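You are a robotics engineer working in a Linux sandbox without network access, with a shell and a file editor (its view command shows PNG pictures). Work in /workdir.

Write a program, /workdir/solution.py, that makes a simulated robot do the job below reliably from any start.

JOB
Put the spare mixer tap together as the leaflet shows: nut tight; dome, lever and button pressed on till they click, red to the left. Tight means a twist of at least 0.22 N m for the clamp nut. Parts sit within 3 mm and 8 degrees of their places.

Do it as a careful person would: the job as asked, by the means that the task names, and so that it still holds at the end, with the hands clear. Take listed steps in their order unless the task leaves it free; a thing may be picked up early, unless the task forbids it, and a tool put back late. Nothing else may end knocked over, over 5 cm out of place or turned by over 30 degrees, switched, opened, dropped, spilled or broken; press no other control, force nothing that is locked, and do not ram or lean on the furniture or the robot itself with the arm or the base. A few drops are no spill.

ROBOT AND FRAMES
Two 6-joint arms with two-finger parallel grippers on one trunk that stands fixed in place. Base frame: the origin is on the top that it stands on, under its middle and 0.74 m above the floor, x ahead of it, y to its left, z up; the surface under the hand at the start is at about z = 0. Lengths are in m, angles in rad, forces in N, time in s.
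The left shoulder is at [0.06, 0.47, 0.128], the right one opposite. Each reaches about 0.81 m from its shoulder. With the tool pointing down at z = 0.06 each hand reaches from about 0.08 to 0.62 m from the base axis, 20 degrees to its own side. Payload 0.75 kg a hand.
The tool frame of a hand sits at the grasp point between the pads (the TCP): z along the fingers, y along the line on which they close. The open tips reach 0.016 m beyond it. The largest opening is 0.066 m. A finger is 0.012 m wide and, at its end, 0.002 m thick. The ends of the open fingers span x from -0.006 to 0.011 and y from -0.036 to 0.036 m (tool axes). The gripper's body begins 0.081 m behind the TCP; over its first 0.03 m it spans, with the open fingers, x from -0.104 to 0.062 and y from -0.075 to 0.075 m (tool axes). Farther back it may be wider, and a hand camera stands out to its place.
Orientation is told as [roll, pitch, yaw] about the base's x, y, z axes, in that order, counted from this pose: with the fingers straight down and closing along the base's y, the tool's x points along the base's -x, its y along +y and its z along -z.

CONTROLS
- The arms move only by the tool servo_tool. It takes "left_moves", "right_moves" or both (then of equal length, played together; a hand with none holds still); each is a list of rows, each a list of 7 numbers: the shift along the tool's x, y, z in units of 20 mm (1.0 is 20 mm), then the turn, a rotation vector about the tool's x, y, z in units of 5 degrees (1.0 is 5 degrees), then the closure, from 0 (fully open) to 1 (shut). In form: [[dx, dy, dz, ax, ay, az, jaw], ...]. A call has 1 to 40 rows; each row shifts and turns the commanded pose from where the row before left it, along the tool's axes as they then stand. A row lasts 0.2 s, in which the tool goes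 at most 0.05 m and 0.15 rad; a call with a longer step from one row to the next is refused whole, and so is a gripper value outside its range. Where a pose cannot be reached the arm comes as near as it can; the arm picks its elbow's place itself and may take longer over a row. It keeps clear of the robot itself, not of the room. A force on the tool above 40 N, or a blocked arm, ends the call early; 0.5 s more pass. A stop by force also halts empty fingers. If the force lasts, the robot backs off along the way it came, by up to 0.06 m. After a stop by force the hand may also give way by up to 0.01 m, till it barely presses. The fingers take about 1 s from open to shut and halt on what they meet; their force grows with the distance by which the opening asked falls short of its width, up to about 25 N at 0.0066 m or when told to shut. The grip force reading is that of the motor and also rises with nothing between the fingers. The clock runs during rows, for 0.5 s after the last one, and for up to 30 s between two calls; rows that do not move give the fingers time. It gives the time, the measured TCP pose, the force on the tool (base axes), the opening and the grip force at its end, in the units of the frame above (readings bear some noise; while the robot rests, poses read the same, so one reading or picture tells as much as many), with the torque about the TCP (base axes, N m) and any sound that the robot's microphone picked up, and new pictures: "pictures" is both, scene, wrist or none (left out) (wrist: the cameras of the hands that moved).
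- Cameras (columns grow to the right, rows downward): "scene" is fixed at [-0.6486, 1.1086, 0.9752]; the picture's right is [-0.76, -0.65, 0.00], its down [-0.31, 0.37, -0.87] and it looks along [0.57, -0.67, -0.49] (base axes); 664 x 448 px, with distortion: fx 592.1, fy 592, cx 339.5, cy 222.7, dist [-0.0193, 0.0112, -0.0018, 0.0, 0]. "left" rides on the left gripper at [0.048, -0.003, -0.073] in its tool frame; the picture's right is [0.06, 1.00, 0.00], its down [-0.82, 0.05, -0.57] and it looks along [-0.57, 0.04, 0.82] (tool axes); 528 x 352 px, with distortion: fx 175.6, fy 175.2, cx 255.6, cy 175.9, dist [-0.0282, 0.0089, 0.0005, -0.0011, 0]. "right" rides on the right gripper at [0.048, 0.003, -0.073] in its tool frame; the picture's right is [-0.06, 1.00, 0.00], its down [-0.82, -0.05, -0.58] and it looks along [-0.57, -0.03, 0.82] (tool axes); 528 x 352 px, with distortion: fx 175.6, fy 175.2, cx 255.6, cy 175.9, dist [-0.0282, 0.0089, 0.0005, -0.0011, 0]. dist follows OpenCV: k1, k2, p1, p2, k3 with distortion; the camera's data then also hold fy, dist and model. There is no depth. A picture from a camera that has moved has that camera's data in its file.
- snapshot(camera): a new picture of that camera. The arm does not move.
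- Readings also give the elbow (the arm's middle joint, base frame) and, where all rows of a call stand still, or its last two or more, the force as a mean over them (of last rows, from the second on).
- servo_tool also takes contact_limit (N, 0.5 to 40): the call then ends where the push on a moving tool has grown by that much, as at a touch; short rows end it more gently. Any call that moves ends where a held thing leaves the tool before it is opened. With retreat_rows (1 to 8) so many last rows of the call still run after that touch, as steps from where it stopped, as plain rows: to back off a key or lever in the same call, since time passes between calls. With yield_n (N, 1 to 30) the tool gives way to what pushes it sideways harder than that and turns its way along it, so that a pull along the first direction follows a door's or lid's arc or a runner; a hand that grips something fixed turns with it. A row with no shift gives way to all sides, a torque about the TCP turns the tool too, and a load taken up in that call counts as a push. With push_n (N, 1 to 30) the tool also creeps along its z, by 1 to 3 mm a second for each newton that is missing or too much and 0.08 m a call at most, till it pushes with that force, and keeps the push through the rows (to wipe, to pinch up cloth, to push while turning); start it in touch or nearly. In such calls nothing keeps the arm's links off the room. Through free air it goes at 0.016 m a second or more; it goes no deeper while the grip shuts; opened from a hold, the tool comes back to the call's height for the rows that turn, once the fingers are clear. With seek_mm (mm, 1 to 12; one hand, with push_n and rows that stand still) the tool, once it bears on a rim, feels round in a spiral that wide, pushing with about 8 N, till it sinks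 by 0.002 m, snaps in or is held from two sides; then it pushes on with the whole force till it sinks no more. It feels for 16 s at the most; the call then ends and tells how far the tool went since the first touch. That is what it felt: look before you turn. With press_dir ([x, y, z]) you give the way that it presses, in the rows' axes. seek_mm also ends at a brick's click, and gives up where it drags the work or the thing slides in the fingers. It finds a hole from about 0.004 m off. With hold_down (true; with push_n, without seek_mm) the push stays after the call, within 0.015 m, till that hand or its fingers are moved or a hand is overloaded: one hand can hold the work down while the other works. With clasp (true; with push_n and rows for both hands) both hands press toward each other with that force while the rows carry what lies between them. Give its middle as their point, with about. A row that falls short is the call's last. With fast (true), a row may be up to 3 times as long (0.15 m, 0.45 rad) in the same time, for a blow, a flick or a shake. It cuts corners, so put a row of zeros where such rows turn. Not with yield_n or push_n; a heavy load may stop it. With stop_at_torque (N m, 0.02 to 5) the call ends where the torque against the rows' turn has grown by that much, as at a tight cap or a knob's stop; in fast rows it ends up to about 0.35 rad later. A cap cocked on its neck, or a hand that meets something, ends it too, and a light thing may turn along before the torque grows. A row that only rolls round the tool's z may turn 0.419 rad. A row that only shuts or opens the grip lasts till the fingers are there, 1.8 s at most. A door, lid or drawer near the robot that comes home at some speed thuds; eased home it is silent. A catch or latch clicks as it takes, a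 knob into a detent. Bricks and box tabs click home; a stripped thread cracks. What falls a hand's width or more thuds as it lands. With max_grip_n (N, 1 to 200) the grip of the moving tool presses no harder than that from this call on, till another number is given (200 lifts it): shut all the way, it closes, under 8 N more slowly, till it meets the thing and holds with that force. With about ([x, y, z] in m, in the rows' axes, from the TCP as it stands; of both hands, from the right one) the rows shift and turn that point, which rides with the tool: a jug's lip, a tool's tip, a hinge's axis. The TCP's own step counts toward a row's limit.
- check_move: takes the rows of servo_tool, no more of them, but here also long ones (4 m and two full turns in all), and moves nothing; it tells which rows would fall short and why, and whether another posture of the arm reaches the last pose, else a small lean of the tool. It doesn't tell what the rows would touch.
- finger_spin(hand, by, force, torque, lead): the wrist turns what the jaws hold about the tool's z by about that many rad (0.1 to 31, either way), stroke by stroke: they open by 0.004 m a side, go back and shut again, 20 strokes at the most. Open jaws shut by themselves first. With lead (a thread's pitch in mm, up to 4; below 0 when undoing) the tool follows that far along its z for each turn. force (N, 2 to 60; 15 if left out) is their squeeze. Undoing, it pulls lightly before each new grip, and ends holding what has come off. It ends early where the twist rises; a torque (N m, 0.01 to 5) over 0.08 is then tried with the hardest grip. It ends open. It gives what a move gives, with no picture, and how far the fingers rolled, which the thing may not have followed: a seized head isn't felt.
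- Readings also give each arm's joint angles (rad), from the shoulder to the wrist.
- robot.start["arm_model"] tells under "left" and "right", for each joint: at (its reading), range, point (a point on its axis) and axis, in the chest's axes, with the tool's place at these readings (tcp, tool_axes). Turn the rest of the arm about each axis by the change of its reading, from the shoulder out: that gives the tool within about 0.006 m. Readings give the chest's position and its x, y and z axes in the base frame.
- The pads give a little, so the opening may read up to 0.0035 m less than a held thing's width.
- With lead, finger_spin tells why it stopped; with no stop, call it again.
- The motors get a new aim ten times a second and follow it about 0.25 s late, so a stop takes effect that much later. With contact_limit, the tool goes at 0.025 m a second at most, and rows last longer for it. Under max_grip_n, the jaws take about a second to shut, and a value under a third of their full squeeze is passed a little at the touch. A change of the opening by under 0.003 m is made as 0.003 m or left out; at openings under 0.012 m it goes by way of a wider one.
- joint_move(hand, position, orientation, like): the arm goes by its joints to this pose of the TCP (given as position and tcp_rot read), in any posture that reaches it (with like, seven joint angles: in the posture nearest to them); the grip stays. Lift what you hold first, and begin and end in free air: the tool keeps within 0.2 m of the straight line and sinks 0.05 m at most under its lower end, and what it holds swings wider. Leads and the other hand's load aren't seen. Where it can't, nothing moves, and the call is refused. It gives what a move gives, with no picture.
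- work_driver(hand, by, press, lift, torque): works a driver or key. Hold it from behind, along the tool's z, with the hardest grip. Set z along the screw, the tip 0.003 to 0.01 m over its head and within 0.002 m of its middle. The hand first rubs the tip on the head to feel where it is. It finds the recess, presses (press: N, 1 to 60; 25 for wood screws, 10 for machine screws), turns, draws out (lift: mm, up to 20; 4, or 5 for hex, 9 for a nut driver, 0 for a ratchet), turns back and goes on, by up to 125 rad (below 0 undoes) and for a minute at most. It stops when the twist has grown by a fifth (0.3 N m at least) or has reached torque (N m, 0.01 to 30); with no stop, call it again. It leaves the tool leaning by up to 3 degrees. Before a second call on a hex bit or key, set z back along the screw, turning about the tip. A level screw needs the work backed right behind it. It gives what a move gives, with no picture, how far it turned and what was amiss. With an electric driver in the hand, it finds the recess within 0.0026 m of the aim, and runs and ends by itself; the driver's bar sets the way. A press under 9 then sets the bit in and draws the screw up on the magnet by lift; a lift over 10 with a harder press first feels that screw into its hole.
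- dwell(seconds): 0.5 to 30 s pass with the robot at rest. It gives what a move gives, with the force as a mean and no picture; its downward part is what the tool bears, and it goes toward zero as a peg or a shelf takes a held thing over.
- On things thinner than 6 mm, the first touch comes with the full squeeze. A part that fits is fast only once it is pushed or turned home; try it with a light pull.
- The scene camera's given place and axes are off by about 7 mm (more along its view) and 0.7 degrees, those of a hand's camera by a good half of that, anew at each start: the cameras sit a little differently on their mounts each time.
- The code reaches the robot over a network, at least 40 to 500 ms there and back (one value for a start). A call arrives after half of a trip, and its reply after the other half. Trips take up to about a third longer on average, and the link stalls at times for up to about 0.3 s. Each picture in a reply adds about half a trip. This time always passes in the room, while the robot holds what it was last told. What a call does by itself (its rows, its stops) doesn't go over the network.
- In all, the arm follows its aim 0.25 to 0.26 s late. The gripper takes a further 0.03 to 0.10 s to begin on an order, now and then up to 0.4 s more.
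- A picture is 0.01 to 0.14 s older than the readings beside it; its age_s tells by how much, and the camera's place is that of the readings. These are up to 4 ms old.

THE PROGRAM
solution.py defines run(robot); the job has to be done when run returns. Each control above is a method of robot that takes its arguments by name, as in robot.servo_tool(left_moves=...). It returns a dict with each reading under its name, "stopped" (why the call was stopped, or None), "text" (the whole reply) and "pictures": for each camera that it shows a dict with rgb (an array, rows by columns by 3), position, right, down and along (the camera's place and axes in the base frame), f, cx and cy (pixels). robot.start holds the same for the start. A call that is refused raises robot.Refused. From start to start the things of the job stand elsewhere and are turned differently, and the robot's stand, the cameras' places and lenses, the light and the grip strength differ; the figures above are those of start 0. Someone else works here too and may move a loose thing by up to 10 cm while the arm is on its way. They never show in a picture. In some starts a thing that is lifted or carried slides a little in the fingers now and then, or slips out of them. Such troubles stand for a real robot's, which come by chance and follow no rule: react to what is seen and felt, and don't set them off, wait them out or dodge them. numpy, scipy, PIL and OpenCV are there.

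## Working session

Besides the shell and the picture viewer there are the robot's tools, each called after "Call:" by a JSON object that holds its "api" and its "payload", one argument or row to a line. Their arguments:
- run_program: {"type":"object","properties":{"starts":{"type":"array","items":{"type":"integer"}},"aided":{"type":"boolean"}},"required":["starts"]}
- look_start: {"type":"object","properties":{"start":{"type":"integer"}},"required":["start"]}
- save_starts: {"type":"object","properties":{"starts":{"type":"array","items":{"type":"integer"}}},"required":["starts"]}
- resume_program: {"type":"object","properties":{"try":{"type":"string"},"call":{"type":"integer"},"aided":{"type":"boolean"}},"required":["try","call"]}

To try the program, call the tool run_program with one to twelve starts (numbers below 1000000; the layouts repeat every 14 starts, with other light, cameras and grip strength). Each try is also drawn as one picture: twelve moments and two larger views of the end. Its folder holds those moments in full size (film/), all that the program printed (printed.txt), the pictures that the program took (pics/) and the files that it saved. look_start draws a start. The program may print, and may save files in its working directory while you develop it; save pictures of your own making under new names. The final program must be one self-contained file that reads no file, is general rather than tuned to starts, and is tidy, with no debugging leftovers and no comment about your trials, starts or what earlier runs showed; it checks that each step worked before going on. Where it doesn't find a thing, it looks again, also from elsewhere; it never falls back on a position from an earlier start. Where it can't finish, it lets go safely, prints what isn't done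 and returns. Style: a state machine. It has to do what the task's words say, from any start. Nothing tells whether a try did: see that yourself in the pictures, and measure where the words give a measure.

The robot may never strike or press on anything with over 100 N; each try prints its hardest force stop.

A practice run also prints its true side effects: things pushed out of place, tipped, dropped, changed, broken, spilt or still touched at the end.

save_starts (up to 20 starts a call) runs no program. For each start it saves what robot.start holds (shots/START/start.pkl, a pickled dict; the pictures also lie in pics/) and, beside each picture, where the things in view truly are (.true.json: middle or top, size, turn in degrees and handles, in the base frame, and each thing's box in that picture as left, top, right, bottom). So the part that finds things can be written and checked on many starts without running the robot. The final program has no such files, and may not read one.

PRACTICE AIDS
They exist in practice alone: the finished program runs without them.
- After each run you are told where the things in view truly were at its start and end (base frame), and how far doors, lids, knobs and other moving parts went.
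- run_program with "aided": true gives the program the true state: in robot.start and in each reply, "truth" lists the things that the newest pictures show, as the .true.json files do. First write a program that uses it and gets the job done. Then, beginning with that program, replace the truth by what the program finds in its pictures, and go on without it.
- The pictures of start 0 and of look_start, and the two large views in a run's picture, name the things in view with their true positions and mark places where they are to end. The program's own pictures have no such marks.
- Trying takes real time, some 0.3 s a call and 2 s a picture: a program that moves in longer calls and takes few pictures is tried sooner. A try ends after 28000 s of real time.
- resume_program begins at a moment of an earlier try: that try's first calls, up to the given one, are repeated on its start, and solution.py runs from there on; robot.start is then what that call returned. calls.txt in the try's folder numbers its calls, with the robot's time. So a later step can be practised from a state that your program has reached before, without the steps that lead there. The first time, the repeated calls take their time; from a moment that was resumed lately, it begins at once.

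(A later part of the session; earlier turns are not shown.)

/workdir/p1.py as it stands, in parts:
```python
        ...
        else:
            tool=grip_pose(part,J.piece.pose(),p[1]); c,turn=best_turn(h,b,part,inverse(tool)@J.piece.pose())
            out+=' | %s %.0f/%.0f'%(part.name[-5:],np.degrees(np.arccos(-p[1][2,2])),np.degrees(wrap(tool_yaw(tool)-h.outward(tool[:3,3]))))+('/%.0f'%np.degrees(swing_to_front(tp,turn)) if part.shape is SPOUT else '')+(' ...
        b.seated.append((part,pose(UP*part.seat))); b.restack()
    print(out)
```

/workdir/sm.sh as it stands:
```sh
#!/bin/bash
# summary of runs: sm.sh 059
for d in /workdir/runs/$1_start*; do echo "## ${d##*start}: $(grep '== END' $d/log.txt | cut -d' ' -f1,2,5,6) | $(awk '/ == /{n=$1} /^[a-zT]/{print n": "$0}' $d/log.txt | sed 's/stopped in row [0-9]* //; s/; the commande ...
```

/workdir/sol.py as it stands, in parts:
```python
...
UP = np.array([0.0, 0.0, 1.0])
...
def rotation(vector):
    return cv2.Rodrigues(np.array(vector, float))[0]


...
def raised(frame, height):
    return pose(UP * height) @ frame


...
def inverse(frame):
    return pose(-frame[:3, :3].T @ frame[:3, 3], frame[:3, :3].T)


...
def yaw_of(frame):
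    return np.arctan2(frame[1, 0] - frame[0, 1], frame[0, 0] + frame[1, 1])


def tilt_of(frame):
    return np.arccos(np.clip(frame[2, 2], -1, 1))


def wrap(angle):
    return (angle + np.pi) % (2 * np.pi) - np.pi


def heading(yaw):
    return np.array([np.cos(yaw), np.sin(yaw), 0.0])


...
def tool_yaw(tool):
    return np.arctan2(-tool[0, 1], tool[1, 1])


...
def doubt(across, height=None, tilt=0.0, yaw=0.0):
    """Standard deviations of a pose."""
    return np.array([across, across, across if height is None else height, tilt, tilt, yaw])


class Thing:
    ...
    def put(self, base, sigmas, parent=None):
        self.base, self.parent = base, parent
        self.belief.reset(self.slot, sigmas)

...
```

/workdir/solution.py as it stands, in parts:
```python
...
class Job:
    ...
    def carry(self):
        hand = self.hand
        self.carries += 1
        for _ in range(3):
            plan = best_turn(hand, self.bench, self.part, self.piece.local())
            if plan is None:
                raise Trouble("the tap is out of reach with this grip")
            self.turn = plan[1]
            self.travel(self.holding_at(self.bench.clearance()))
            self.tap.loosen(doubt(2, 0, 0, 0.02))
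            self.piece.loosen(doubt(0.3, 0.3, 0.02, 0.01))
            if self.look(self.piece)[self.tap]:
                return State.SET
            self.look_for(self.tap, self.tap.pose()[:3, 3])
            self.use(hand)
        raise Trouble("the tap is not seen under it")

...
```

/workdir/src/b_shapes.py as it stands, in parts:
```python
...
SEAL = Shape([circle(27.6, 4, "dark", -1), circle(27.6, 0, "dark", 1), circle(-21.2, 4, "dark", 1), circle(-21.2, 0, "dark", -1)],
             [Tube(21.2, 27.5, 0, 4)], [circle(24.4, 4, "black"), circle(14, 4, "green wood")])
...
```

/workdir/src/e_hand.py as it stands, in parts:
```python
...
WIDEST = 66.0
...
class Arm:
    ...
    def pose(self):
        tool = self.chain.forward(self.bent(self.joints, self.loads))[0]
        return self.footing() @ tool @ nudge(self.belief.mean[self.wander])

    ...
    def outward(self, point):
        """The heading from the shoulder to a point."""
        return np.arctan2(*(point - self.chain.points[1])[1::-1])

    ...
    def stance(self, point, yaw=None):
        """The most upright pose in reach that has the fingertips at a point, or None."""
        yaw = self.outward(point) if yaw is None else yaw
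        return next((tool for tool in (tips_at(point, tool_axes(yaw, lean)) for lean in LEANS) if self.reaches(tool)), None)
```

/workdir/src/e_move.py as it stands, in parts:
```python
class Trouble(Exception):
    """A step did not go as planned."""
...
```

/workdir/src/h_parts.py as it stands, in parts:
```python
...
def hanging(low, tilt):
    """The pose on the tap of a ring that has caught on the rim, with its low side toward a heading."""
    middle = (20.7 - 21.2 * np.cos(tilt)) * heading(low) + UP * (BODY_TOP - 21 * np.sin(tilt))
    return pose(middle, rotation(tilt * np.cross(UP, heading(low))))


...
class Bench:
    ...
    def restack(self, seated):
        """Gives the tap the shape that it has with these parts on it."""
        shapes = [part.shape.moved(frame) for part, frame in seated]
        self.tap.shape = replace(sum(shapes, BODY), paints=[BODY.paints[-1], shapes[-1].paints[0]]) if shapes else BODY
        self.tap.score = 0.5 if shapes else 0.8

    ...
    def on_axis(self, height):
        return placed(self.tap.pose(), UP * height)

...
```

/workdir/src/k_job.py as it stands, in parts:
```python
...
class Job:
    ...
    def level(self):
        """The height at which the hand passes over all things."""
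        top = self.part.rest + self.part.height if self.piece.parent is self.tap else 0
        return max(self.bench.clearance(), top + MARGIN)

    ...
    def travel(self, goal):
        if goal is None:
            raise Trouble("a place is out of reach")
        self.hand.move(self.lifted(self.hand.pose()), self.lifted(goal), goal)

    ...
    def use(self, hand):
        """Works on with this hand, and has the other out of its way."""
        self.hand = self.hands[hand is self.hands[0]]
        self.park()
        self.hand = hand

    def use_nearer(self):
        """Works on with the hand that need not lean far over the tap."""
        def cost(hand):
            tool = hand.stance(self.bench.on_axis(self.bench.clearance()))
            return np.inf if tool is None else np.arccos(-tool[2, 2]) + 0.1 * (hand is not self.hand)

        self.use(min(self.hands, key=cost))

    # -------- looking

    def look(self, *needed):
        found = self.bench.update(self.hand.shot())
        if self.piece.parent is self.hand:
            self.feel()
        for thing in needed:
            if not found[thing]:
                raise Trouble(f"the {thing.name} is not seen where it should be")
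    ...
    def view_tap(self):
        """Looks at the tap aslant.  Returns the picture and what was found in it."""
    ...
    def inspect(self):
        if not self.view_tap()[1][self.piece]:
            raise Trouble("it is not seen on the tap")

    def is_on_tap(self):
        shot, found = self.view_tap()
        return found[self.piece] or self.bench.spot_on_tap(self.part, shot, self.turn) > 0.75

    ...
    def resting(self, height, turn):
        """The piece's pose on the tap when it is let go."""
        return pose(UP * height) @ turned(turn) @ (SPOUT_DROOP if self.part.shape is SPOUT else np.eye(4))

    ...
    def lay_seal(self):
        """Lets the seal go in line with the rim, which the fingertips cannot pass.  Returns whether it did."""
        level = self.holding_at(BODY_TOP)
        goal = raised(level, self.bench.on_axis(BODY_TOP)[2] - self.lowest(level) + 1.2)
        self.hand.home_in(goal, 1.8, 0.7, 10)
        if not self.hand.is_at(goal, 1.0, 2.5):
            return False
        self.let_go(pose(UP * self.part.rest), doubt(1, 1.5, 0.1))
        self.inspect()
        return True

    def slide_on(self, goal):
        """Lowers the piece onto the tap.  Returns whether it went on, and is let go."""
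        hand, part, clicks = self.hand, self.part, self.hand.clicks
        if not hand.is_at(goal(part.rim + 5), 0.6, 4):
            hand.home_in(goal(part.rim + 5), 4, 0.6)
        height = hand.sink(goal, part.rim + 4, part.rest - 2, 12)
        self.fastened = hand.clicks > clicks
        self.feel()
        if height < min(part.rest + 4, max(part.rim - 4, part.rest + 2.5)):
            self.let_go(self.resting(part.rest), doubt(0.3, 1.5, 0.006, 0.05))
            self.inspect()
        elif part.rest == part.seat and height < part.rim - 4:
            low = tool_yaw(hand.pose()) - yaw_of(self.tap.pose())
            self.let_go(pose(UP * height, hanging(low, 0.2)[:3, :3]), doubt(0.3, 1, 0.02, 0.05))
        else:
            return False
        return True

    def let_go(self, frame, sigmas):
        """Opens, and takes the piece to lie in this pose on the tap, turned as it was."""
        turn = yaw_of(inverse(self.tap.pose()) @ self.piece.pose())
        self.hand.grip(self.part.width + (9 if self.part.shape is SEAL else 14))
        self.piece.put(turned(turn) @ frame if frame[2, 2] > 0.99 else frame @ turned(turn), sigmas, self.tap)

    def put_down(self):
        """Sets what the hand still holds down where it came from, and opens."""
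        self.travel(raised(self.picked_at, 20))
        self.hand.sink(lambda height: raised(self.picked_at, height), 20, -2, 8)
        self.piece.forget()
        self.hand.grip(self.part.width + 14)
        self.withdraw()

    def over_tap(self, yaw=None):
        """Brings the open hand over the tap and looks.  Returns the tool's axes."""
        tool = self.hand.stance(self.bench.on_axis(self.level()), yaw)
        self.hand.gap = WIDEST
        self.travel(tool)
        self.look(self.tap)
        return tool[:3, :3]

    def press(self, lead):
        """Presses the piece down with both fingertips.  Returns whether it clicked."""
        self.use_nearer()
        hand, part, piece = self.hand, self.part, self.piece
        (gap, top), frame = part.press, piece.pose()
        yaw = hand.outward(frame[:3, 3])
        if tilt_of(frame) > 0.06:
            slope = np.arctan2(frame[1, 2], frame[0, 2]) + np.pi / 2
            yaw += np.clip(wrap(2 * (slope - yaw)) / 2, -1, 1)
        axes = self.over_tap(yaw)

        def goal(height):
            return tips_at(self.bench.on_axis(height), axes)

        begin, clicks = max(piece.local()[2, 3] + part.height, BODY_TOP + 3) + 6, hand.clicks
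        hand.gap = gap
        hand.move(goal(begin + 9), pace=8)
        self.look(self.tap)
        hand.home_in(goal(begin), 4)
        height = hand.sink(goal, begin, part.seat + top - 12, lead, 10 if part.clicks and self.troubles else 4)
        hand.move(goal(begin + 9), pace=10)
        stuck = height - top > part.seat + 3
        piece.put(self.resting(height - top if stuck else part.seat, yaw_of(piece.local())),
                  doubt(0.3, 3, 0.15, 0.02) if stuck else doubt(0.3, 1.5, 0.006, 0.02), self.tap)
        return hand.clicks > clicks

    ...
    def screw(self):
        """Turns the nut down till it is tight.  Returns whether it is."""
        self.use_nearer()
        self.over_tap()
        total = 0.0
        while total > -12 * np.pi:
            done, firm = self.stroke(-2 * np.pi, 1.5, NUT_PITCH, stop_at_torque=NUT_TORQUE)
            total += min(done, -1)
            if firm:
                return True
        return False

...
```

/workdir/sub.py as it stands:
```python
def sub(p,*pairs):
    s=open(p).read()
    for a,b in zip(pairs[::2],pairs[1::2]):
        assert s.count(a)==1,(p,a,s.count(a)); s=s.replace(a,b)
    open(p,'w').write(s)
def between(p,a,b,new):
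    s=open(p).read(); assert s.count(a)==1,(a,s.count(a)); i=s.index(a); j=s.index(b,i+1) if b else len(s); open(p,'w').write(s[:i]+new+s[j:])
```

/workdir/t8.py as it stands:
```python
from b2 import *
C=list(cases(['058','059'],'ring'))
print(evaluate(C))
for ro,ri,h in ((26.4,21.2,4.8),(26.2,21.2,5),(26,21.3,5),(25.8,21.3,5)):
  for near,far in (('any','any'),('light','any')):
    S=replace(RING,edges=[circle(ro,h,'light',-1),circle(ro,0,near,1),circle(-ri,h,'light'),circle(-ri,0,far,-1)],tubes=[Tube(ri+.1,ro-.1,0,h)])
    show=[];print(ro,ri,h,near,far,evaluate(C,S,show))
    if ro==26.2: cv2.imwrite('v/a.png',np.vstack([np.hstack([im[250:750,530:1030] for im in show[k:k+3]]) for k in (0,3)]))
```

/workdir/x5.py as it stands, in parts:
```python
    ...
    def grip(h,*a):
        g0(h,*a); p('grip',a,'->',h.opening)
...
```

```bash
cd /workdir && cat > ed.py <<'E'
from sub import *
sub('src/k_job.py','self.let_go(pose(UP * self.part.rest), doubt(1, 1.5, 0.1))','self.let_go(self.part.rest, doubt(1, 1.5, 0.1))',
'self.let_go(self.resting(part.rest), doubt(0.3, 1.5, 0.006, 0.05))','self.let_go(part.rest, doubt(0.3, 1.5, 0.006, 0.05))',
'''            low = tool_yaw(hand.pose()) - yaw_of(self.tap.pose())
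            self.let_go(pose(UP * height, hanging(low, 0.2)[:3, :3]), doubt(0.3, 1, 0.02, 0.05))
''','''            self.let_go(height, doubt(0.3, 1, 0.02, 0.05), tipped=0.2)
''',
'''        if not self.view_tap()[1][self.piece]:
            raise''','''        if not self.is_on_tap():
            raise''',
'''        self.use_nearer()
        hand, part, piece = self.hand, self.part, self.piece
        (gap, top), frame = part.press, piece.pose()
        yaw = hand.outward(frame[:3, 3])
        if tilt_of(frame) > 0.06:
            slope = np.arctan2(frame[1, 2], frame[0, 2]) + np.pi / 2
            yaw += np.clip(wrap(2 * (slope - yaw)) / 2, -1, 1)
        axes = self.over_tap(yaw)
''','''        axes = self.over_tap()
        hand, part, piece = self.hand, self.part, self.piece
        gap, top = part.press
''',
'''        self.use_nearer()
        self.over_tap()
        total''','''        self.over_tap()
        total''',
'''            self.use_nearer()
            self.over_tap()
''','''            self.over_tap()
''',
'raised(self.picked_at, height), 20, -2, 8)','raised(self.picked_at, height), 20, -8, 6)')
between('src/k_job.py','    def let_go(self','    def put_down(self):','''    def let_go(self, height, sigmas, tipped=0.0):
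        """Opens, and takes the piece to be at this height on the tap, tipped by so much about the line of the grip."""
        back = inverse(self.tap.pose())
        frame = self.resting(height, yaw_of(back @ self.piece.pose()))
        frame[:3, :3] = rotation(tipped * (back @ self.hand.pose())[:3, 1]) @ frame[:3, :3]
        self.hand.grip(self.part.width + (9 if self.part.shape is SEAL else 14))
        self.piece.put(frame, sigmas, self.tap)

''')
between('src/k_job.py','    def use_nearer(self):','    # -------- looking','')
between('src/k_job.py','    def over_tap(self','    def press(self','''    def over_tap(self):
        """Brings a hand over the tap that need not lean far, its fingers along the slope of the piece if it has one.

        Returns the tool's axes."""
        above, normal, options = self.bench.on_axis(self.level()), self.piece.pose()[:3, 2], []
        for hand in self.hands:
            for roll in (0, 0.5, -0.5, 1, -1, 1.5, -1.5) if tilt_of(self.piece.pose()) > 0.06 else (0,):
                yaw = hand.outward(above) + roll
                tool = hand.stance(above, yaw)
                if tool is not None:
                    cost = np.arccos(-tool[2, 2]) + 0.1 * (hand is not self.hand) + 0.1 * abs(roll)
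                    options.append((cost + 3 * abs(normal @ heading(yaw)), hand, tool))
        if not options:
            raise Trouble("the tap is out of reach")
        _, hand, tool = min(options, key=lambda option: option[0])
        self.use(hand)
        hand.gap = WIDEST
        self.travel(tool)
        self.look(self.tap)
        return tool[:3, :3]

''')
sub('p1.py','inverse(tool)@J.piece.pose())','inverse(tool)@J.piece.pose(),.5)','b.restack()','b.restack(b.seated)')
E
python3 ed.py; ./build.sh dev.py x5.py; python3 t8.py | head -1; (python3 p1.py 0 2 4 6 8 10 12 > /tmp/a & python3 p1.py 1 3 5 7 9 11 13 > /tmp/b; wait; cat /tmp/a /tmp/b)
```

```text
n31 mean[-0.07  0.45 -0.2  -0.69  0.84] sd[0.54 0.47 0.5  0.41 0.45] share 0.91
0 [True, True, True] [ 4.  0. -1.] |  seal 5/3* | linth 5/7 |  ring 5/3 | spout 10/-60/-96 |  ring 5/-12 | ridge 10/66 | p nut 10/3 |  dome 10/-4 | lever 10/119 | utton 10/38
2 [True, True, True] [ -9. -10.   0.] |  seal 10/-0* | linth 0/4* |  ring 10/-0 | spout 15/-63/110 |  ring 10/-0 | ridge 5/-117 | p nut 5/-0 |  dome 5/-7 | lever 5/-45 | utton 15/128(2s)
4 [True, True, True] [ 4. -1.  0.] |  seal 10/7* | linth 0/-0 |  ring 10/5 | spout 15/-60/0 |  ring 10/5 | ridge 0/-27 | p nut 0/13 |  dome 0/7 | lever 0/-36 | utton 15/-106(2s)
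6 [True, True, True] [-9. -3. -1.] |  seal 0/1* | linth 0/-5 |  ring 0/1 | spout 5/118/0 |  ring 0/1 | ridge 0/-110 | p nut 0/6 |  dome 0/-1 | lever 0/152 | utton 5/114
8 [True, True, True] [ -1. -10.  -1.] |  seal 5/1* | linth 0/-0 |  ring 5/2 | spout 10/-61/88 |  ring 5/2 | ridge 5/-17 | p nut 0/-5 |  dome 0/1 | lever 0/-23 | utton 15/-130(2s)
10 [True, True, True] [ 5. -4. -0.] |  seal 0/-0* | linth 0/-1 |  ring 5/-0 | spout 10/117/0 |  ring 5/-0 | ridge 10/-109 | p nut 5/-6 |  dome 5/1 | lever 5/155 | utton 10/143
12 [True, True, True] [-6. -3. -1.] |  seal 0/-0* | linth 5/0 |  ring 0/-0 | spout 5/117/0 |  ring 0/-0 | ridge 10/-120 | p nut 5/-3 |  dome 5/5 | lever 10/150 | utton 5/79
1 [True, True, True] [-5.  1.  2.] |  seal 0/-2* | linth 0/-7 |  ring 0/-1 | spout 0/115/0 |  ring 0/-1 | ridge 5/157 | p nut 0/4 |  dome 0/-4 | lever 0/149 | utton 5/-19
3 [True, True, True] [-1. -5. -1.] |  seal 0/-0* | linth 0/-7 |  ring 0/-0 | spout 0/-63/0 |  ring 0/-0 | ridge 0/66 | p nut 0/3 |  dome 0/-4 | lever 0/-1 | utton 5/123
5 [True, True, True] [ 6. -5.  2.] |  seal 5/1* | linth 0/-4 |  ring 10/1 | spout 10/-61/70 |  ring 10/1 | ridge 0/-21 | p nut 0/36 |  dome 0/-2 | lever 0/-28 | utton 15/122(2s)
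7 [True, True, True] [ 3. -1.  2.] |  seal 0/11* | linth 0/5 |  ring 5/-3 | spout 5/-65/0 |  ring 5/-3 | ridge 5/-26 | p nut 0/1 |  dome 0/-6 | lever 0/-4 | utton 10/-47
9 [True, True, True] [ 1. -0.  1.] |  seal 5/-1* | linth 0/-3 |  ring 10/-1* | spout 15/-64/0 |  ring 10/-1* | ridge 5/-19 | p nut 5/-7 |  dome 5/-0 | lever 5/-26 | utton 15/59
11 [True, True, True] [-4. -1.  1.] |  seal 15/8* | linth 10/2 |  ring 15/-7 | spout 30/125/0 |  ring 15/-7 | ridge 15/-118 | p nut 10/-1 |  dome 10/7 | lever 15/163 | utton 20/-74(2s)
13 [True, True, True] [-10.  -1.  -2.] |  seal 10/-2* | linth 0/-6 |  ring 10/-1 | spout 15/117/0 |  ring 10/-1 | ridge 5/157 | p nut 5/4 |  dome 5/-3 | lever 5/150 | utton 15/-1
```

Call:
{"api": "run_program", "payload": {
  "starts": [14,15,16,18,19,20,21,22,23,24,25,27],
  "aided": true
}}

```text
start 14: the program ran to its end; ended at 1218 s after 694 calls; force stops 0; side effects: none; picture: runs/060_start14/film.png
truly, at the start (base frame, m): tap body middle [0.352, -0.004, 0.054], turned -153.0 degrees; base seal middle [0.241, 0.176, 0.014], turned -89.0 degrees; chrome plinth middle [0.249, -0.229, 0.009], turned -91.0 degrees; bearing ring middle [0.329, 0.177, 0.015], turned -89.0 degrees; swivel spout middle [0.36, 0.266, 0.033], turned -89.0 degrees; bearing ring middle [0.417, 0.179, 0.015], turned -89.0 degrees; tap cartridge middle [0.422, -0.32, 0.036], turned -91.0 degrees; clamp nut middle [0.337, -0.23, 0.012], turned -91.0 degrees; chrome dome middle [0.425, -0.232, 0.015], turned -91.0 degrees; tap lever middle [0.288, -0.318, 0.018], turned -91.0 degrees; index button middle [0.2, 0.373, 0.006], turned -87.0 degrees; green tray middle [0.328, 0.221, 0.013], turned -89.0 degrees; yellow tray middle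 [0.336, -0.274, 0.006], turned -91.0 degrees; tap leaflet middle [0.607, 0.014, 0.133], turned -90.0 degrees
truly, at the end (base frame, m): tap body middle [0.351, -0.006, 0.054], turned -156.0 degrees; base seal middle [0.351, -0.006, 0.034], turned -91.0 degrees; chrome plinth middle [0.351, -0.007, 0.041], turned -95.0 degrees; bearing ring middle [0.351, -0.006, 0.094], turned -91.0 degrees; swivel spout middle [0.322, 0.05, 0.079], turned -153.0 degrees; bearing ring middle [0.35, -0.006, 0.049], turned -106.0 degrees; clamp nut middle [0.351, -0.006, 0.105], turned 124.0 degrees; chrome dome middle [0.351, -0.006, 0.111], turned -61.0 degrees; tap lever middle [0.338, 0.024, 0.137], turned -156.0 degrees; index button middle [0.2, 0.373, 0.006], turned -87.0 degrees; yellow tray middle [0.336, -0.274, 0.006], turned -91.0 degrees; yellow tea towel middle [0.288, -0.587, 0.028], its own corners [[0.285, -0.63, 0.001], [0.256, -0.708, 0.001], [0.338, -0.592, 0.001], [0.334, -0.453, 0.001]], 19% lying open

start 15: the program ran to its end; ended at 735 s after 303 calls; force stops 1, the hardest at 45 N; side effects: none; picture: runs/060_start15/film.png
truly, at the start (base frame, m): tap body middle [0.29, -0.002, 0.054], turned 135.0 degrees; base seal middle [0.249, 0.197, 0.014], turned -91.0 degrees; chrome plinth middle [0.252, -0.218, 0.009], turned -89.0 degrees; bearing ring middle [0.337, 0.196, 0.015], turned -91.0 degrees; swivel spout middle [0.371, 0.283, 0.033], turned -91.0 degrees; bearing ring middle [0.425, 0.194, 0.015], turned -91.0 degrees; tap cartridge middle [0.428, -0.303, 0.036], turned -89.0 degrees; clamp nut middle [0.34, -0.216, 0.012], turned -89.0 degrees; chrome dome middle [0.427, -0.215, 0.015], turned -89.0 degrees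; tap lever middle [0.294, -0.305, 0.018], turned -89.0 degrees; index button middle [0.26, 0.381, 0.006], turned 152.0 degrees; green tray middle [0.338, 0.24, 0.013], turned -91.0 degrees; yellow tray middle [0.34, -0.26, 0.006], turned -89.0 degrees; tap leaflet middle [0.604, -0.001, 0.133], turned -90.0 degrees
truly, at the end (base frame, m): tap body middle [0.29, -0.003, 0.054], turned 135.0 degrees; base seal middle [0.29, -0.003, 0.034], turned -93.0 degrees; chrome plinth middle [0.29, -0.003, 0.041], turned -71.0 degrees; bearing ring middle [0.344, 0.199, 0.015], turned -69.0 degrees; swivel spout middle [0.364, 0.163, 0.022], turned 93.0 degrees; bearing ring middle [0.29, -0.003, 0.049], turned -124.0 degrees; tap cartridge middle [0.428, -0.303, 0.036], turned -89.0 degrees; clamp nut middle [0.34, -0.216, 0.012], turned -89.0 degrees; chrome dome middle [0.428, -0.215, 0.015], turned -89.0 degrees; tap lever middle [0.294, -0.305, 0.018], turned -89.0 degrees; index button middle [0.26, 0.381, 0.006], turned 152.0 degrees; yellow tray middle [0.34, -0.26, 0.006], turned -89.0 degrees; green tray middle [0.337, 0.245, 0.013], turned -90.0 degrees; yellow tea towel middle [0.288, -0.587, 0.028], its own corners [[0.285, -0.63, 0.001], [0.256, -0.708, 0.001], [0.338, -0.592, 0.001], [0.334, -0.453, 0.001]], 19% lying open

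start 16: the program ran to its end; ended at 1337 s after 583 calls; force stops 2, the hardest at 40 N; side effects: none; picture: runs/060_start16/film.png
truly, at the start (base frame, m): tap body middle [0.36, -0.014, 0.054], turned 50.0 degrees; base seal middle [0.252, 0.191, 0.014], turned -90.0 degrees; chrome plinth middle [0.243, -0.206, 0.009], turned -91.0 degrees; bearing ring middle [0.34, 0.191, 0.015], turned -90.0 degrees; swivel spout middle [0.372, 0.279, 0.033], turned -90.0 degrees; bearing ring middle [0.428, 0.191, 0.015], turned -90.0 degrees; tap cartridge middle [0.416, -0.296, 0.036], turned -91.0 degrees; clamp nut middle [0.331, -0.207, 0.012], turned -91.0 degrees; chrome dome middle [0.419, -0.208, 0.015], turned -91.0 degrees; tap lever middle [0.282, -0.294, 0.018], turned -91.0 degrees; index button middle [0.23, 0.359, 0.006], turned -160.0 degrees; yellow tray middle [0.33, -0.251, 0.006], turned -91.0 degrees; green tray middle [0.34, 0.235, 0.013], turned -90.0 degrees; tap leaflet middle [0.615, -0.015, 0.133], turned -90.0 degrees; yellow tea towel middle [0.288, -0.587, 0.028], its own corners [[0.285, -0.63, 0.001], [0.256, -0.708, 0.001], [0.338, -0.592, 0.001], [0.334, -0.452, 0.001]], 19% lying open
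truly, at the end (base frame, m): tap body middle [0.359, -0.014, 0.054], turned 50.0 degrees; base seal middle [0.359, -0.015, 0.034], turned -112.0 degrees; chrome plinth middle [0.359, -0.015, 0.041], turned -94.0 degrees; bearing ring middle [0.359, -0.014, 0.094], turned -101.0 degrees; swivel spout middle [0.407, -0.055, 0.079], turned 49.0 degrees; bearing ring middle [0.36, -0.015, 0.049], turned -114.0 degrees; chrome dome middle [0.359, -0.014, 0.111], turned -67.0 degrees; tap lever middle [0.384, -0.035, 0.137], turned 50.0 degrees; index button middle [0.359, -0.014, 0.151], turned 48.0 degrees; yellow tray middle [0.33, -0.251, 0.006], turned -91.0 degrees; green tray middle [0.34, 0.235, 0.013], turned -90.0 degrees; yellow tea towel middle [0.288, -0.587, 0.028], its own corners [[0.285, -0.63, 0.001], [0.256, -0.708, 0.001], [0.338, -0.592, 0.001], [0.334, -0.452, 0.001]], 19% lying open

start 18: the program ran to its end; ended at 1410 s after 677 calls; force stops 1, the hardest at 40 N; side effects: none; picture: runs/060_start18/film.png
truly, at the start (base frame, m): tap body middle [0.314, -0.042, 0.054], turned -24.0 degrees; base seal middle [0.209, 0.193, 0.014], turned -89.0 degrees; chrome plinth middle [0.202, -0.221, 0.009], turned -90.0 degrees; bearing ring middle [0.297, 0.194, 0.015], turned -89.0 degrees; swivel spout middle [0.328, 0.283, 0.033], turned -89.0 degrees; bearing ring middle [0.385, 0.196, 0.015], turned -89.0 degrees; tap cartridge middle [0.377, -0.309, 0.036], turned -90.0 degrees; clamp nut middle [0.29, -0.221, 0.012], turned -90.0 degrees; chrome dome middle [0.378, -0.221, 0.015], turned -90.0 degrees; tap lever middle [0.242, -0.309, 0.018], turned -90.0 degrees; index button middle [0.166, 0.35, 0.006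], turned -124.0 degrees; yellow tray middle [0.29, -0.265, 0.006], turned -90.0 degrees; green tray middle [0.296, 0.238, 0.013], turned -89.0 degrees; tap leaflet middle [0.565, 0.019, 0.133], turned -90.0 degrees
truly, at the end (base frame, m): tap body middle [0.314, -0.042, 0.054], turned -24.0 degrees; chrome plinth middle [0.314, -0.042, 0.041], turned -91.0 degrees; bearing ring middle [0.315, -0.042, 0.094], turned -107.0 degrees; swivel spout middle [0.292, -0.101, 0.079], turned -21.0 degrees; bearing ring middle [0.315, -0.042, 0.049], turned -106.0 degrees; chrome dome middle [0.314, -0.042, 0.111], turned -80.0 degrees; tap lever middle [0.302, -0.072, 0.137], turned -22.0 degrees; index button middle [0.166, 0.35, 0.006], turned -124.0 degrees; yellow tray middle [0.29, -0.265, 0.006], turned -90.0 degrees; yellow tea towel middle [0.238, -0.587, 0.028], its own corners [[0.235, -0.63, 0.001], [0.206, -0.708, 0.001], [0.288, -0.592, 0.001], [0.284, -0.453, 0.001]], 19% lying open

start 19: the program ran to its end; ended at 1187 s after 608 calls; force stops 2, the hardest at 40 N; side effects: none; picture: runs/060_start19/film.png
truly, at the start (base frame, m): tap body middle [0.294, -0.041, 0.054], turned 3.0 degrees; base seal middle [0.256, 0.189, 0.014], turned -88.0 degrees; chrome plinth middle [0.253, -0.223, 0.009], turned -87.0 degrees; bearing ring middle [0.344, 0.192, 0.015], turned -88.0 degrees; swivel spout middle [0.373, 0.281, 0.033], turned -88.0 degrees; bearing ring middle [0.432, 0.195, 0.015], turned -88.0 degrees; tap cartridge middle [0.432, -0.301, 0.036], turned -87.0 degrees; clamp nut middle [0.341, -0.218, 0.012], turned -87.0 degrees; chrome dome middle [0.429, -0.213, 0.015], turned -87.0 degrees; tap lever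 middle [0.298, -0.309, 0.018], turned -87.0 degrees; index button middle [0.217, 0.272, 0.01], turned 145.0 degrees; green tray middle [0.343, 0.236, 0.013], turned -88.0 degrees; yellow tray middle [0.343, -0.262, 0.006], turned -87.0 degrees; tap leaflet middle [0.603, -0.001, 0.133], turned -90.0 degrees
truly, at the end (base frame, m): tap body middle [0.294, -0.04, 0.054], turned 3.0 degrees; base seal middle [0.295, -0.041, 0.034], turned -97.0 degrees; chrome plinth middle [0.294, -0.041, 0.041], turned -61.0 degrees; bearing ring middle [0.295, -0.04, 0.095], turned -109.0 degrees; swivel spout middle [0.295, -0.103, 0.079], turned 1.0 degrees; bearing ring middle [0.295, -0.041, 0.049], turned -118.0 degrees; chrome dome middle [0.294, -0.04, 0.111], turned -55.0 degrees; tap lever middle [0.296, -0.073, 0.137], turned 3.0 degrees; index button middle [0.294, -0.04, 0.151], turned 5.0 degrees; yellow tray middle [0.343, -0.262, 0.006], turned -87.0 degrees; green tray middle [0.343, 0.236, 0.013], turned -88.0 degrees; yellow tea towel middle [0.288, -0.587, 0.028], its own corners [[0.285, -0.63, 0.001], [0.256, -0.708, 0.001], [0.338, -0.592, 0.001], [0.334, -0.452, 0.001]], 19% lying open

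start 20: the program ran to its end; ended at 1136 s after 596 calls; force stops 3, the hardest at 40 N; side effects: none; picture: runs/060_start20/film.png
truly, at the start (base frame, m): tap body middle [0.284, -0.021, 0.054], turned 114.0 degrees; base seal middle [0.261, 0.187, 0.014], turned -88.0 degrees; chrome plinth middle [0.245, -0.236, 0.009], turned -88.0 degrees; bearing ring middle [0.349, 0.19, 0.015], turned -88.0 degrees; swivel spout middle [0.378, 0.279, 0.033], turned -88.0 degrees; bearing ring middle [0.437, 0.193, 0.015], turned -88.0 degrees; tap cartridge middle [0.423, -0.319, 0.036], turned -88.0 degrees; clamp nut middle [0.333, -0.234, 0.012], turned -88.0 degrees; chrome dome middle [0.421, -0.231, 0.015], turned -88.0 degrees; tap lever middle [0.289, -0.323, 0.018], turned -88.0 degrees; index button middle [0.276, 0.376, 0.006], turned -89.0 degrees; yellow tray middle [0.335, -0.277, 0.006], turned -88.0 degrees; green tray middle [0.348, 0.234, 0.013], turned -88.0 degrees; tap leaflet middle [0.61, -0.052, 0.133], turned -89.0 degrees
truly, at the end (base frame, m): tap body middle [0.285, -0.021, 0.054], turned 115.0 degrees; base seal middle [0.285, -0.021, 0.034], turned -94.0 degrees; chrome plinth middle [0.285, -0.021, 0.041], turned -69.0 degrees; bearing ring middle [0.285, -0.021, 0.095], turned -112.0 degrees; swivel spout middle [0.343, 0.004, 0.079], turned 113.0 degrees; bearing ring middle [0.285, -0.021, 0.049], turned -126.0 degrees; chrome dome middle [0.285, -0.021, 0.111], turned -53.0 degrees; tap lever middle [0.314, -0.006, 0.137], turned 115.0 degrees; index button middle [0.285, -0.021, 0.151], turned 111.0 degrees; yellow tray middle [0.335, -0.277, 0.006], turned -88.0 degrees; green tray middle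 [0.348, 0.234, 0.013], turned -88.0 degrees; yellow tea towel middle [0.288, -0.587, 0.028], its own corners [[0.285, -0.63, 0.001], [0.256, -0.708, 0.001], [0.338, -0.592, 0.001], [0.334, -0.452, 0.001]], 19% lying open

start 21: the program ran to its end; ended at 1213 s after 575 calls; force stops 1, the hardest at 40 N; side effects: none; picture: runs/060_start21/film.png
truly, at the start (base frame, m): tap body middle [0.318, -0.013, 0.054], turned -67.0 degrees; base seal middle [0.254, 0.185, 0.014], turned -94.0 degrees; chrome plinth middle [0.242, -0.21, 0.009], turned -90.0 degrees; bearing ring middle [0.342, 0.18, 0.015], turned -94.0 degrees; swivel spout middle [0.38, 0.266, 0.033], turned -94.0 degrees; bearing ring middle [0.43, 0.175, 0.015], turned -94.0 degrees; tap cartridge middle [0.417, -0.298, 0.036], turned -90.0 degrees; clamp nut middle [0.33, -0.21, 0.012], turned -90.0 degrees; chrome dome middle [0.418, -0.21, 0.015], turned -90.0 degrees; tap lever middle [0.283, -0.298, 0.018], turned -90.0 degrees; index button middle [0.24, 0.275, 0.01], turned -94.0 degrees; green tray middle [0.345, 0.224, 0.013], turned -94.0 degrees; yellow tray middle [0.331, -0.254, 0.006], turned -90.0 degrees; tap leaflet middle [0.61, 0.004, 0.133], turned -91.0 degrees
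truly, at the end (base frame, m): tap body middle [0.319, -0.012, 0.054], turned -67.0 degrees; base seal middle [0.318, -0.012, 0.034], turned -90.0 degrees; chrome plinth middle [0.319, -0.012, 0.041], turned -97.0 degrees; bearing ring middle [0.319, -0.012, 0.049], turned -109.0 degrees; swivel spout middle [0.261, -0.038, 0.079], turned -66.0 degrees; bearing ring middle [0.319, -0.012, 0.095], turned -109.0 degrees; chrome dome middle [0.319, -0.012, 0.111], turned -56.0 degrees; tap lever middle [0.289, -0.026, 0.137], turned -66.0 degrees; index button middle [0.319, -0.012, 0.151], turned -67.0 degrees; yellow tray middle [0.331, -0.254, 0.006], turned -90.0 degrees; green tray middle [0.356, 0.224, 0.013], turned -95.0 degrees; yellow tea towel middle [0.288, -0.587, 0.028], its own corners [[0.285, -0.63, 0.001], [0.256, -0.708, 0.001], [0.338, -0.592, 0.001], [0.334, -0.452, 0.001]], 19% lying open

start 22: the program ran to its end; ended at 1493 s after 679 calls; force stops 1, the hardest at 40 N; side effects: none; picture: runs/060_start22/film.png
truly, at the start (base frame, m): tap body middle [0.328, -0.013, 0.054], turned 28.0 degrees; base seal middle [0.26, 0.174, 0.014], turned -89.0 degrees; chrome plinth middle [0.24, -0.239, 0.009], turned -83.0 degrees; bearing ring middle [0.348, 0.176, 0.015], turned -89.0 degrees; swivel spout middle [0.378, 0.265, 0.033], turned -89.0 degrees; bearing ring middle [0.436, 0.178, 0.015], turned -89.0 degrees; tap cartridge middle [0.424, -0.304, 0.036], turned -83.0 degrees; clamp nut middle [0.327, -0.227, 0.012], turned -83.0 degrees; chrome dome middle [0.415, -0.216, 0.015], turned -83.0 degrees; tap lever middle [0.291, -0.321, 0.018], turned -83.0 degrees; index button middle [0.238, 0.262,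 0.01], turned -89.0 degrees; green tray middle [0.347, 0.22, 0.013], turned -89.0 degrees; yellow tray middle [0.333, -0.271, 0.006], turned -83.0 degrees; tap leaflet middle [0.606, -0.04, 0.133], turned -91.0 degrees
truly, at the end (base frame, m): tap body middle [0.328, -0.013, 0.054], turned 27.0 degrees; base seal middle [0.329, -0.013, 0.034], turned -91.0 degrees; chrome plinth middle [0.328, -0.013, 0.041], turned -68.0 degrees; bearing ring middle [0.328, -0.013, 0.095], turned -103.0 degrees; swivel spout middle [0.357, -0.069, 0.079], turned 28.0 degrees; bearing ring middle [0.328, -0.013, 0.049], turned -105.0 degrees; chrome dome middle [0.328, -0.013, 0.111], turned -54.0 degrees; tap lever middle [0.343, -0.042, 0.137], turned 28.0 degrees; index button middle [0.328, -0.013, 0.151], turned 14.0 degrees; yellow tray middle [0.334, -0.273, 0.006], turned -83.0 degrees; green tray middle [0.346, 0.221, 0.013], turned -89.0 degrees; yellow tea towel middle [0.288, -0.587, 0.028], its own corners [[0.285, -0.63, 0.001], [0.256, -0.708, 0.001], [0.338, -0.592, 0.001], [0.334, -0.452, 0.001]], 19% lying open

start 23: the program ran to its end; ended at 398 s after 181 calls; force stops 0; side effects: mixer seal is still touched; picture: runs/060_start23/film.png
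truly, at the start (base frame, m): tap body middle [0.345, -0.017, 0.054], turned -28.0 degrees; base seal middle [0.232, 0.184, 0.014], turned -94.0 degrees; chrome plinth middle [0.24, -0.233, 0.009], turned -85.0 degrees; bearing ring middle [0.32, 0.178, 0.015], turned -94.0 degrees; swivel spout middle [0.359, 0.264, 0.033], turned -94.0 degrees; bearing ring middle [0.408, 0.172, 0.015], turned -94.0 degrees; tap cartridge middle [0.421, -0.306, 0.036], turned -85.0 degrees; clamp nut middle [0.328, -0.226, 0.012], turned -85.0 degrees; chrome dome middle [0.415, -0.219, 0.015], turned -85.0 degrees; tap lever middle [0.287, -0.318, 0.018], turned -85.0 degrees; index button middle [0.259, 0.38, 0.006], turned 65.0 degrees; green tray middle [0.323, 0.222, 0.013], turned -94.0 degrees; yellow tray middle [0.331, -0.27, 0.006], turned -85.0 degrees; tap leaflet middle [0.607, -0.028, 0.133], turned -92.0 degrees
truly, at the end (base frame, m): tap body middle [0.345, -0.017, 0.054], turned -28.0 degrees; base seal middle [0.246, 0.328, 0.206], turned -33.0 degrees; chrome plinth middle [0.24, -0.233, 0.009], turned -85.0 degrees; bearing ring middle [0.32, 0.178, 0.015], turned -94.0 degrees; swivel spout middle [0.359, 0.264, 0.033], turned -94.0 degrees; bearing ring middle [0.408, 0.172, 0.015], turned -94.0 degrees; tap cartridge middle [0.421, -0.306, 0.036], turned -85.0 degrees; clamp nut middle [0.328, -0.226, 0.012], turned -85.0 degrees; chrome dome middle [0.415, -0.219, 0.015], turned -85.0 degrees; tap lever middle [0.287, -0.318, 0.018], turned -85.0 degrees; yellow tray middle [0.331, -0.27, 0.006], turned -85.0 degrees; green tray middle [0.323, 0.222, 0.013], turned -94.0 degrees; yellow tea towel middle [0.288, -0.587, 0.028], its own corners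 [[0.285, -0.63, 0.001], [0.256, -0.708, 0.001], [0.338, -0.592, 0.001], [0.334, -0.453, 0.001]], 19% lying open

start 24: the program ran to its end; ended at 1170 s after 617 calls; force stops 1, the hardest at 40 N; side effects: none; picture: runs/060_start24/film.png
truly, at the start (base frame, m): tap body middle [0.331, -0.007, 0.054], turned 109.0 degrees; base seal middle [0.252, 0.191, 0.014], turned -90.0 degrees; chrome plinth middle [0.249, -0.229, 0.009], turned -84.0 degrees; bearing ring middle [0.34, 0.191, 0.015], turned -90.0 degrees; swivel spout middle [0.372, 0.279, 0.033], turned -90.0 degrees; bearing ring middle [0.428, 0.191, 0.015], turned -90.0 degrees; tap cartridge middle [0.432, -0.299, 0.036], turned -84.0 degrees; clamp nut middle [0.337, -0.22, 0.012], turned -84.0 degrees; chrome dome middle [0.424, -0.212, 0.015], turned -84.0 degrees; tap lever middle [0.298, -0.313, 0.018], turned -84.0 degrees; index button middle [0.217, 0.363, 0.006], turned -86.0 degrees; yellow tray middle [0.341, -0.264, 0.006], turned -84.0 degrees; green tray middle [0.34, 0.235, 0.013], turned -90.0 degrees; tap leaflet middle [0.615, -0.015, 0.133], turned -90.0 degrees
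truly, at the end (base frame, m): tap body middle [0.329, -0.009, 0.054], turned 110.0 degrees; base seal middle [0.329, -0.008, 0.034], turned -91.0 degrees; chrome plinth middle [0.329, -0.009, 0.041], turned -68.0 degrees; bearing ring middle [0.329, -0.008, 0.094], turned -104.0 degrees; swivel spout middle [0.389, 0.011, 0.079], turned 108.0 degrees; bearing ring middle [0.329, -0.009, 0.049], turned -120.0 degrees; chrome dome middle [0.329, -0.009, 0.111], turned -54.0 degrees; tap lever middle [0.36, 0.003, 0.137], turned 109.0 degrees; index button middle [0.329, -0.008, 0.151], turned 119.0 degrees; yellow tray middle [0.341, -0.264, 0.006], turned -84.0 degrees; green tray middle [0.34, 0.235, 0.013], turned -90.0 degrees; yellow tea towel middle [0.288, -0.587, 0.028], its own corners [[0.285, -0.63, 0.001], [0.256, -0.708, 0.001], [0.338, -0.592, 0.001], [0.334, -0.453, 0.001]], 19% lying open

start 25: the program ran to its end; ended at 1735 s after 910 calls; force stops 1, the hardest at 40 N; side effects: none; picture: runs/060_start25/film.png
truly, at the start (base frame, m): tap body middle [0.397, -0.018, 0.054], turned 70.0 degrees; base seal middle [0.262, 0.172, 0.014], turned -82.0 degrees; chrome plinth middle [0.251, -0.212, 0.009], turned -94.0 degrees; bearing ring middle [0.349, 0.184, 0.015], turned -82.0 degrees; swivel spout middle [0.369, 0.276, 0.033], turned -82.0 degrees; bearing ring middle [0.436, 0.196, 0.015], turned -82.0 degrees; tap cartridge middle [0.419, -0.311, 0.036], turned -94.0 degrees; clamp nut middle [0.338, -0.218, 0.012], turned -94.0 degrees; chrome dome middle [0.426, -0.223, 0.015], turned -94.0 degrees; tap lever middle [0.285, -0.303, 0.018], turned -94.0 degrees; index button middle [0.214, 0.25, 0.01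], turned -9.0 degrees; yellow tray middle [0.336, -0.262, 0.006], turned -94.0 degrees; green tray middle [0.343, 0.228, 0.013], turned -82.0 degrees; tap leaflet middle [0.616, -0.016, 0.133], turned -90.0 degrees; yellow tea towel middle [0.288, -0.587, 0.028], its own corners [[0.285, -0.63, 0.001], [0.256, -0.708, 0.001], [0.338, -0.592, 0.001], [0.334, -0.453, 0.001]], 19% lying open
truly, at the end (base frame, m): tap body middle [0.393, -0.021, 0.054], turned 73.0 degrees; base seal middle [0.393, -0.021, 0.034], turned -86.0 degrees; chrome plinth middle [0.393, -0.021, 0.041], turned -95.0 degrees; bearing ring middle [0.393, -0.021, 0.049], turned -87.0 degrees; swivel spout middle [0.454, -0.039, 0.079], turned 73.0 degrees; bearing ring middle [0.393, -0.021, 0.094], turned -105.0 degrees; clamp nut middle [0.393, -0.021, 0.105], turned -105.0 degrees; chrome dome middle [0.393, -0.021, 0.111], turned -70.0 degrees; tap lever middle [0.425, -0.03, 0.137], turned 73.0 degrees; index button middle [0.287, 0.043, 0.006], turned 130.0 degrees; yellow tray middle [0.336, -0.262, 0.006], turned -94.0 degrees; green tray middle [0.348, 0.187, 0.013], turned -95.0 degrees; yellow tea towel middle [0.288, -0.587, 0.028], its own corners [[0.285, -0.63, 0.001], [0.256, -0.708, 0.001], [0.338, -0.592, 0.001], [0.334, -0.453, 0.001]], 19% lying open

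start 27: the program ran to its end; ended at 578 s after 255 calls; force stops 2, the hardest at 41 N; side effects: none; picture: runs/060_start27/film.png
truly, at the start (base frame, m): tap body middle [0.368, -0.023, 0.054], turned 148.0 degrees; base seal middle [0.258, 0.187, 0.014], turned -91.0 degrees; chrome plinth middle [0.244, -0.215, 0.009], turned -87.0 degrees; bearing ring middle [0.346, 0.186, 0.015], turned -91.0 degrees; swivel spout middle [0.379, 0.273, 0.033], turned -91.0 degrees; bearing ring middle [0.434, 0.184, 0.015], turned -91.0 degrees; tap cartridge middle [0.424, -0.293, 0.036], turned -87.0 degrees; clamp nut middle [0.332, -0.21, 0.012], turned -87.0 degrees; chrome dome middle [0.42, -0.205, 0.015], turned -87.0 degrees; tap lever middle [0.29, -0.3, 0.018], turned -87.0 degrees; index button middle [0.285, 0.348, 0.006], turned -179.0 degrees; yellow tray middle [0.335, -0.254, 0.006], turned -87.0 degrees; green tray middle [0.346, 0.23, 0.013], turned -91.0 degrees; tap leaflet middle [0.602, -0.079, 0.133], turned -90.0 degrees
truly, at the end (base frame, m): tap body middle [0.369, -0.022, 0.054], turned 148.0 degrees; base seal middle [0.489, -0.134, 0.027], turned -37.0 degrees; chrome plinth middle [0.244, -0.215, 0.009], turned -87.0 degrees; bearing ring middle [0.346, 0.186, 0.015], turned -91.0 degrees; swivel spout middle [0.38, 0.274, 0.033], turned -91.0 degrees; bearing ring middle [0.434, 0.185, 0.015], turned -91.0 degrees; tap cartridge middle [0.424, -0.293, 0.036], turned -87.0 degrees; clamp nut middle [0.332, -0.21, 0.012], turned -87.0 degrees; chrome dome middle [0.42, -0.205, 0.015], turned -87.0 degrees; tap lever middle [0.29, -0.3, 0.018], turned -87.0 degrees; index button middle [0.285, 0.348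, 0.006], turned -179.0 degrees; yellow tray middle [0.335, -0.254, 0.006], turned -87.0 degrees; green tray middle [0.346, 0.23, 0.013], turned -91.0 degrees; yellow tea towel middle [0.288, -0.587, 0.028], its own corners [[0.285, -0.63, 0.001], [0.256, -0.708, 0.001], [0.338, -0.592, 0.001], [0.334, -0.453, 0.001]], 19% lying open; tap leaflet middle [0.602, -0.079, 0.133], turned -90.0 degrees
```

```bash
cd /workdir; cp solution.py bak/solution_060.py; ./sm.sh 060 10 | sed 's/ is not seen/ n.s./g; s/bearing //g; s/chrome //g; s/index //g; s/base //g; s/swivel //g'
```

```text
## 14: 694 t=1218 waiting 1 | 553: button, pick: the fingers do not hold it;571: button, pick: the button n.s.;575: button, find: the button is nowhere to be seen;634: button, find: the button is nowhere to be seen;
## 15: 303 t=735 waiting 7 | 175: spout, carry: (left hand): the held thing left the tool;178: spout, find: the spout is nowhere to be seen;240: spout, find: the spout is nowhere to be seen;
## 16: 583 t=1337 waiting 0 | 267: cartridge, pick: no hand can take it to the tap;
## 18: 677 t=1410 waiting 1 | 182: spout, pick: (left hand): the held thing left the tool;384: clamp nut, fasten: the tap body n.s.;393: clamp nut, fasten: the tap body n.s.;402: clamp nut, fasten: the tap body n.s.;572: button, pick: the fingers do not hold it;591: button, pick: the fingers do not hold it;666: button, pick: the button n.s.;671: button, find: a place is out of the left hand's reach;674: button, recover: a place is out of the left hand's reach;675: button, recover: a place is out of the left hand's reach;
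## 19: 608 t=1187 waiting 0 | 5: seal, pick: the seal n.s.;353: clamp nut, pick: the clamp nut n.s.;
## 20: 596 t=1136 waiting 0 | 250: cartridge, pick: the cartridge n.s.;261: cartridge, pick: the cartridge's key n.s.;273: cartridge, pick: the cartridge's key n.s.;
## 21: 575 t=1213 waiting 0 | 84: plinth, carry: (right hand): the held thing left the tool;
## 22: 679 t=1492 waiting 0 | 158: spout, pick: (left hand): the held thing left the tool;277: cartridge, pick: the cartridge's key n.s.;509: lever, set: the tap body n.s.;519: lever, set: the tap body n.s.;550: lever, set: the tap body n.s.;558: lever, set: the tap body n.s.;
## 23: 181 t=398 waiting 10 | 67: seal, check: it n.s. on the tap;72: seal, find: the seal is nowhere to be seen;126: seal, find: the seal is nowhere to be seen;
## 24: 617 t=1170 waiting 0 | 87: plinth, carry: (right hand): the held thing left the tool;266: cartridge, pick: the cartridge's key n.s.;278: cartridge, pick: the cartridge's key n.s.;
## 25: 910 t=1734 waiting 1 | 80: seal, check: it is not down in its place;358: upper ring, check: it is not down in its place;380: upper ring, check: it is not down in its place;681: lever, pick: a place is out of the right hand's reach;752: button, pick: the fingers do not hold it;786: button, carry: (left hand): the held thing left the tool;789: button, find: the button is nowhere to be seen;849: button, find: the button is nowhere to be seen;
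## 27: 255 t=578 waiting 10 | 62: seal, check: it is not down in its place;89: seal, check: it is not down in its place;129: seal, check: it n.s. on the tap;134: seal, find: the seal is nowhere to be seen;194: seal, find: the seal is nowhere to be seen;
```

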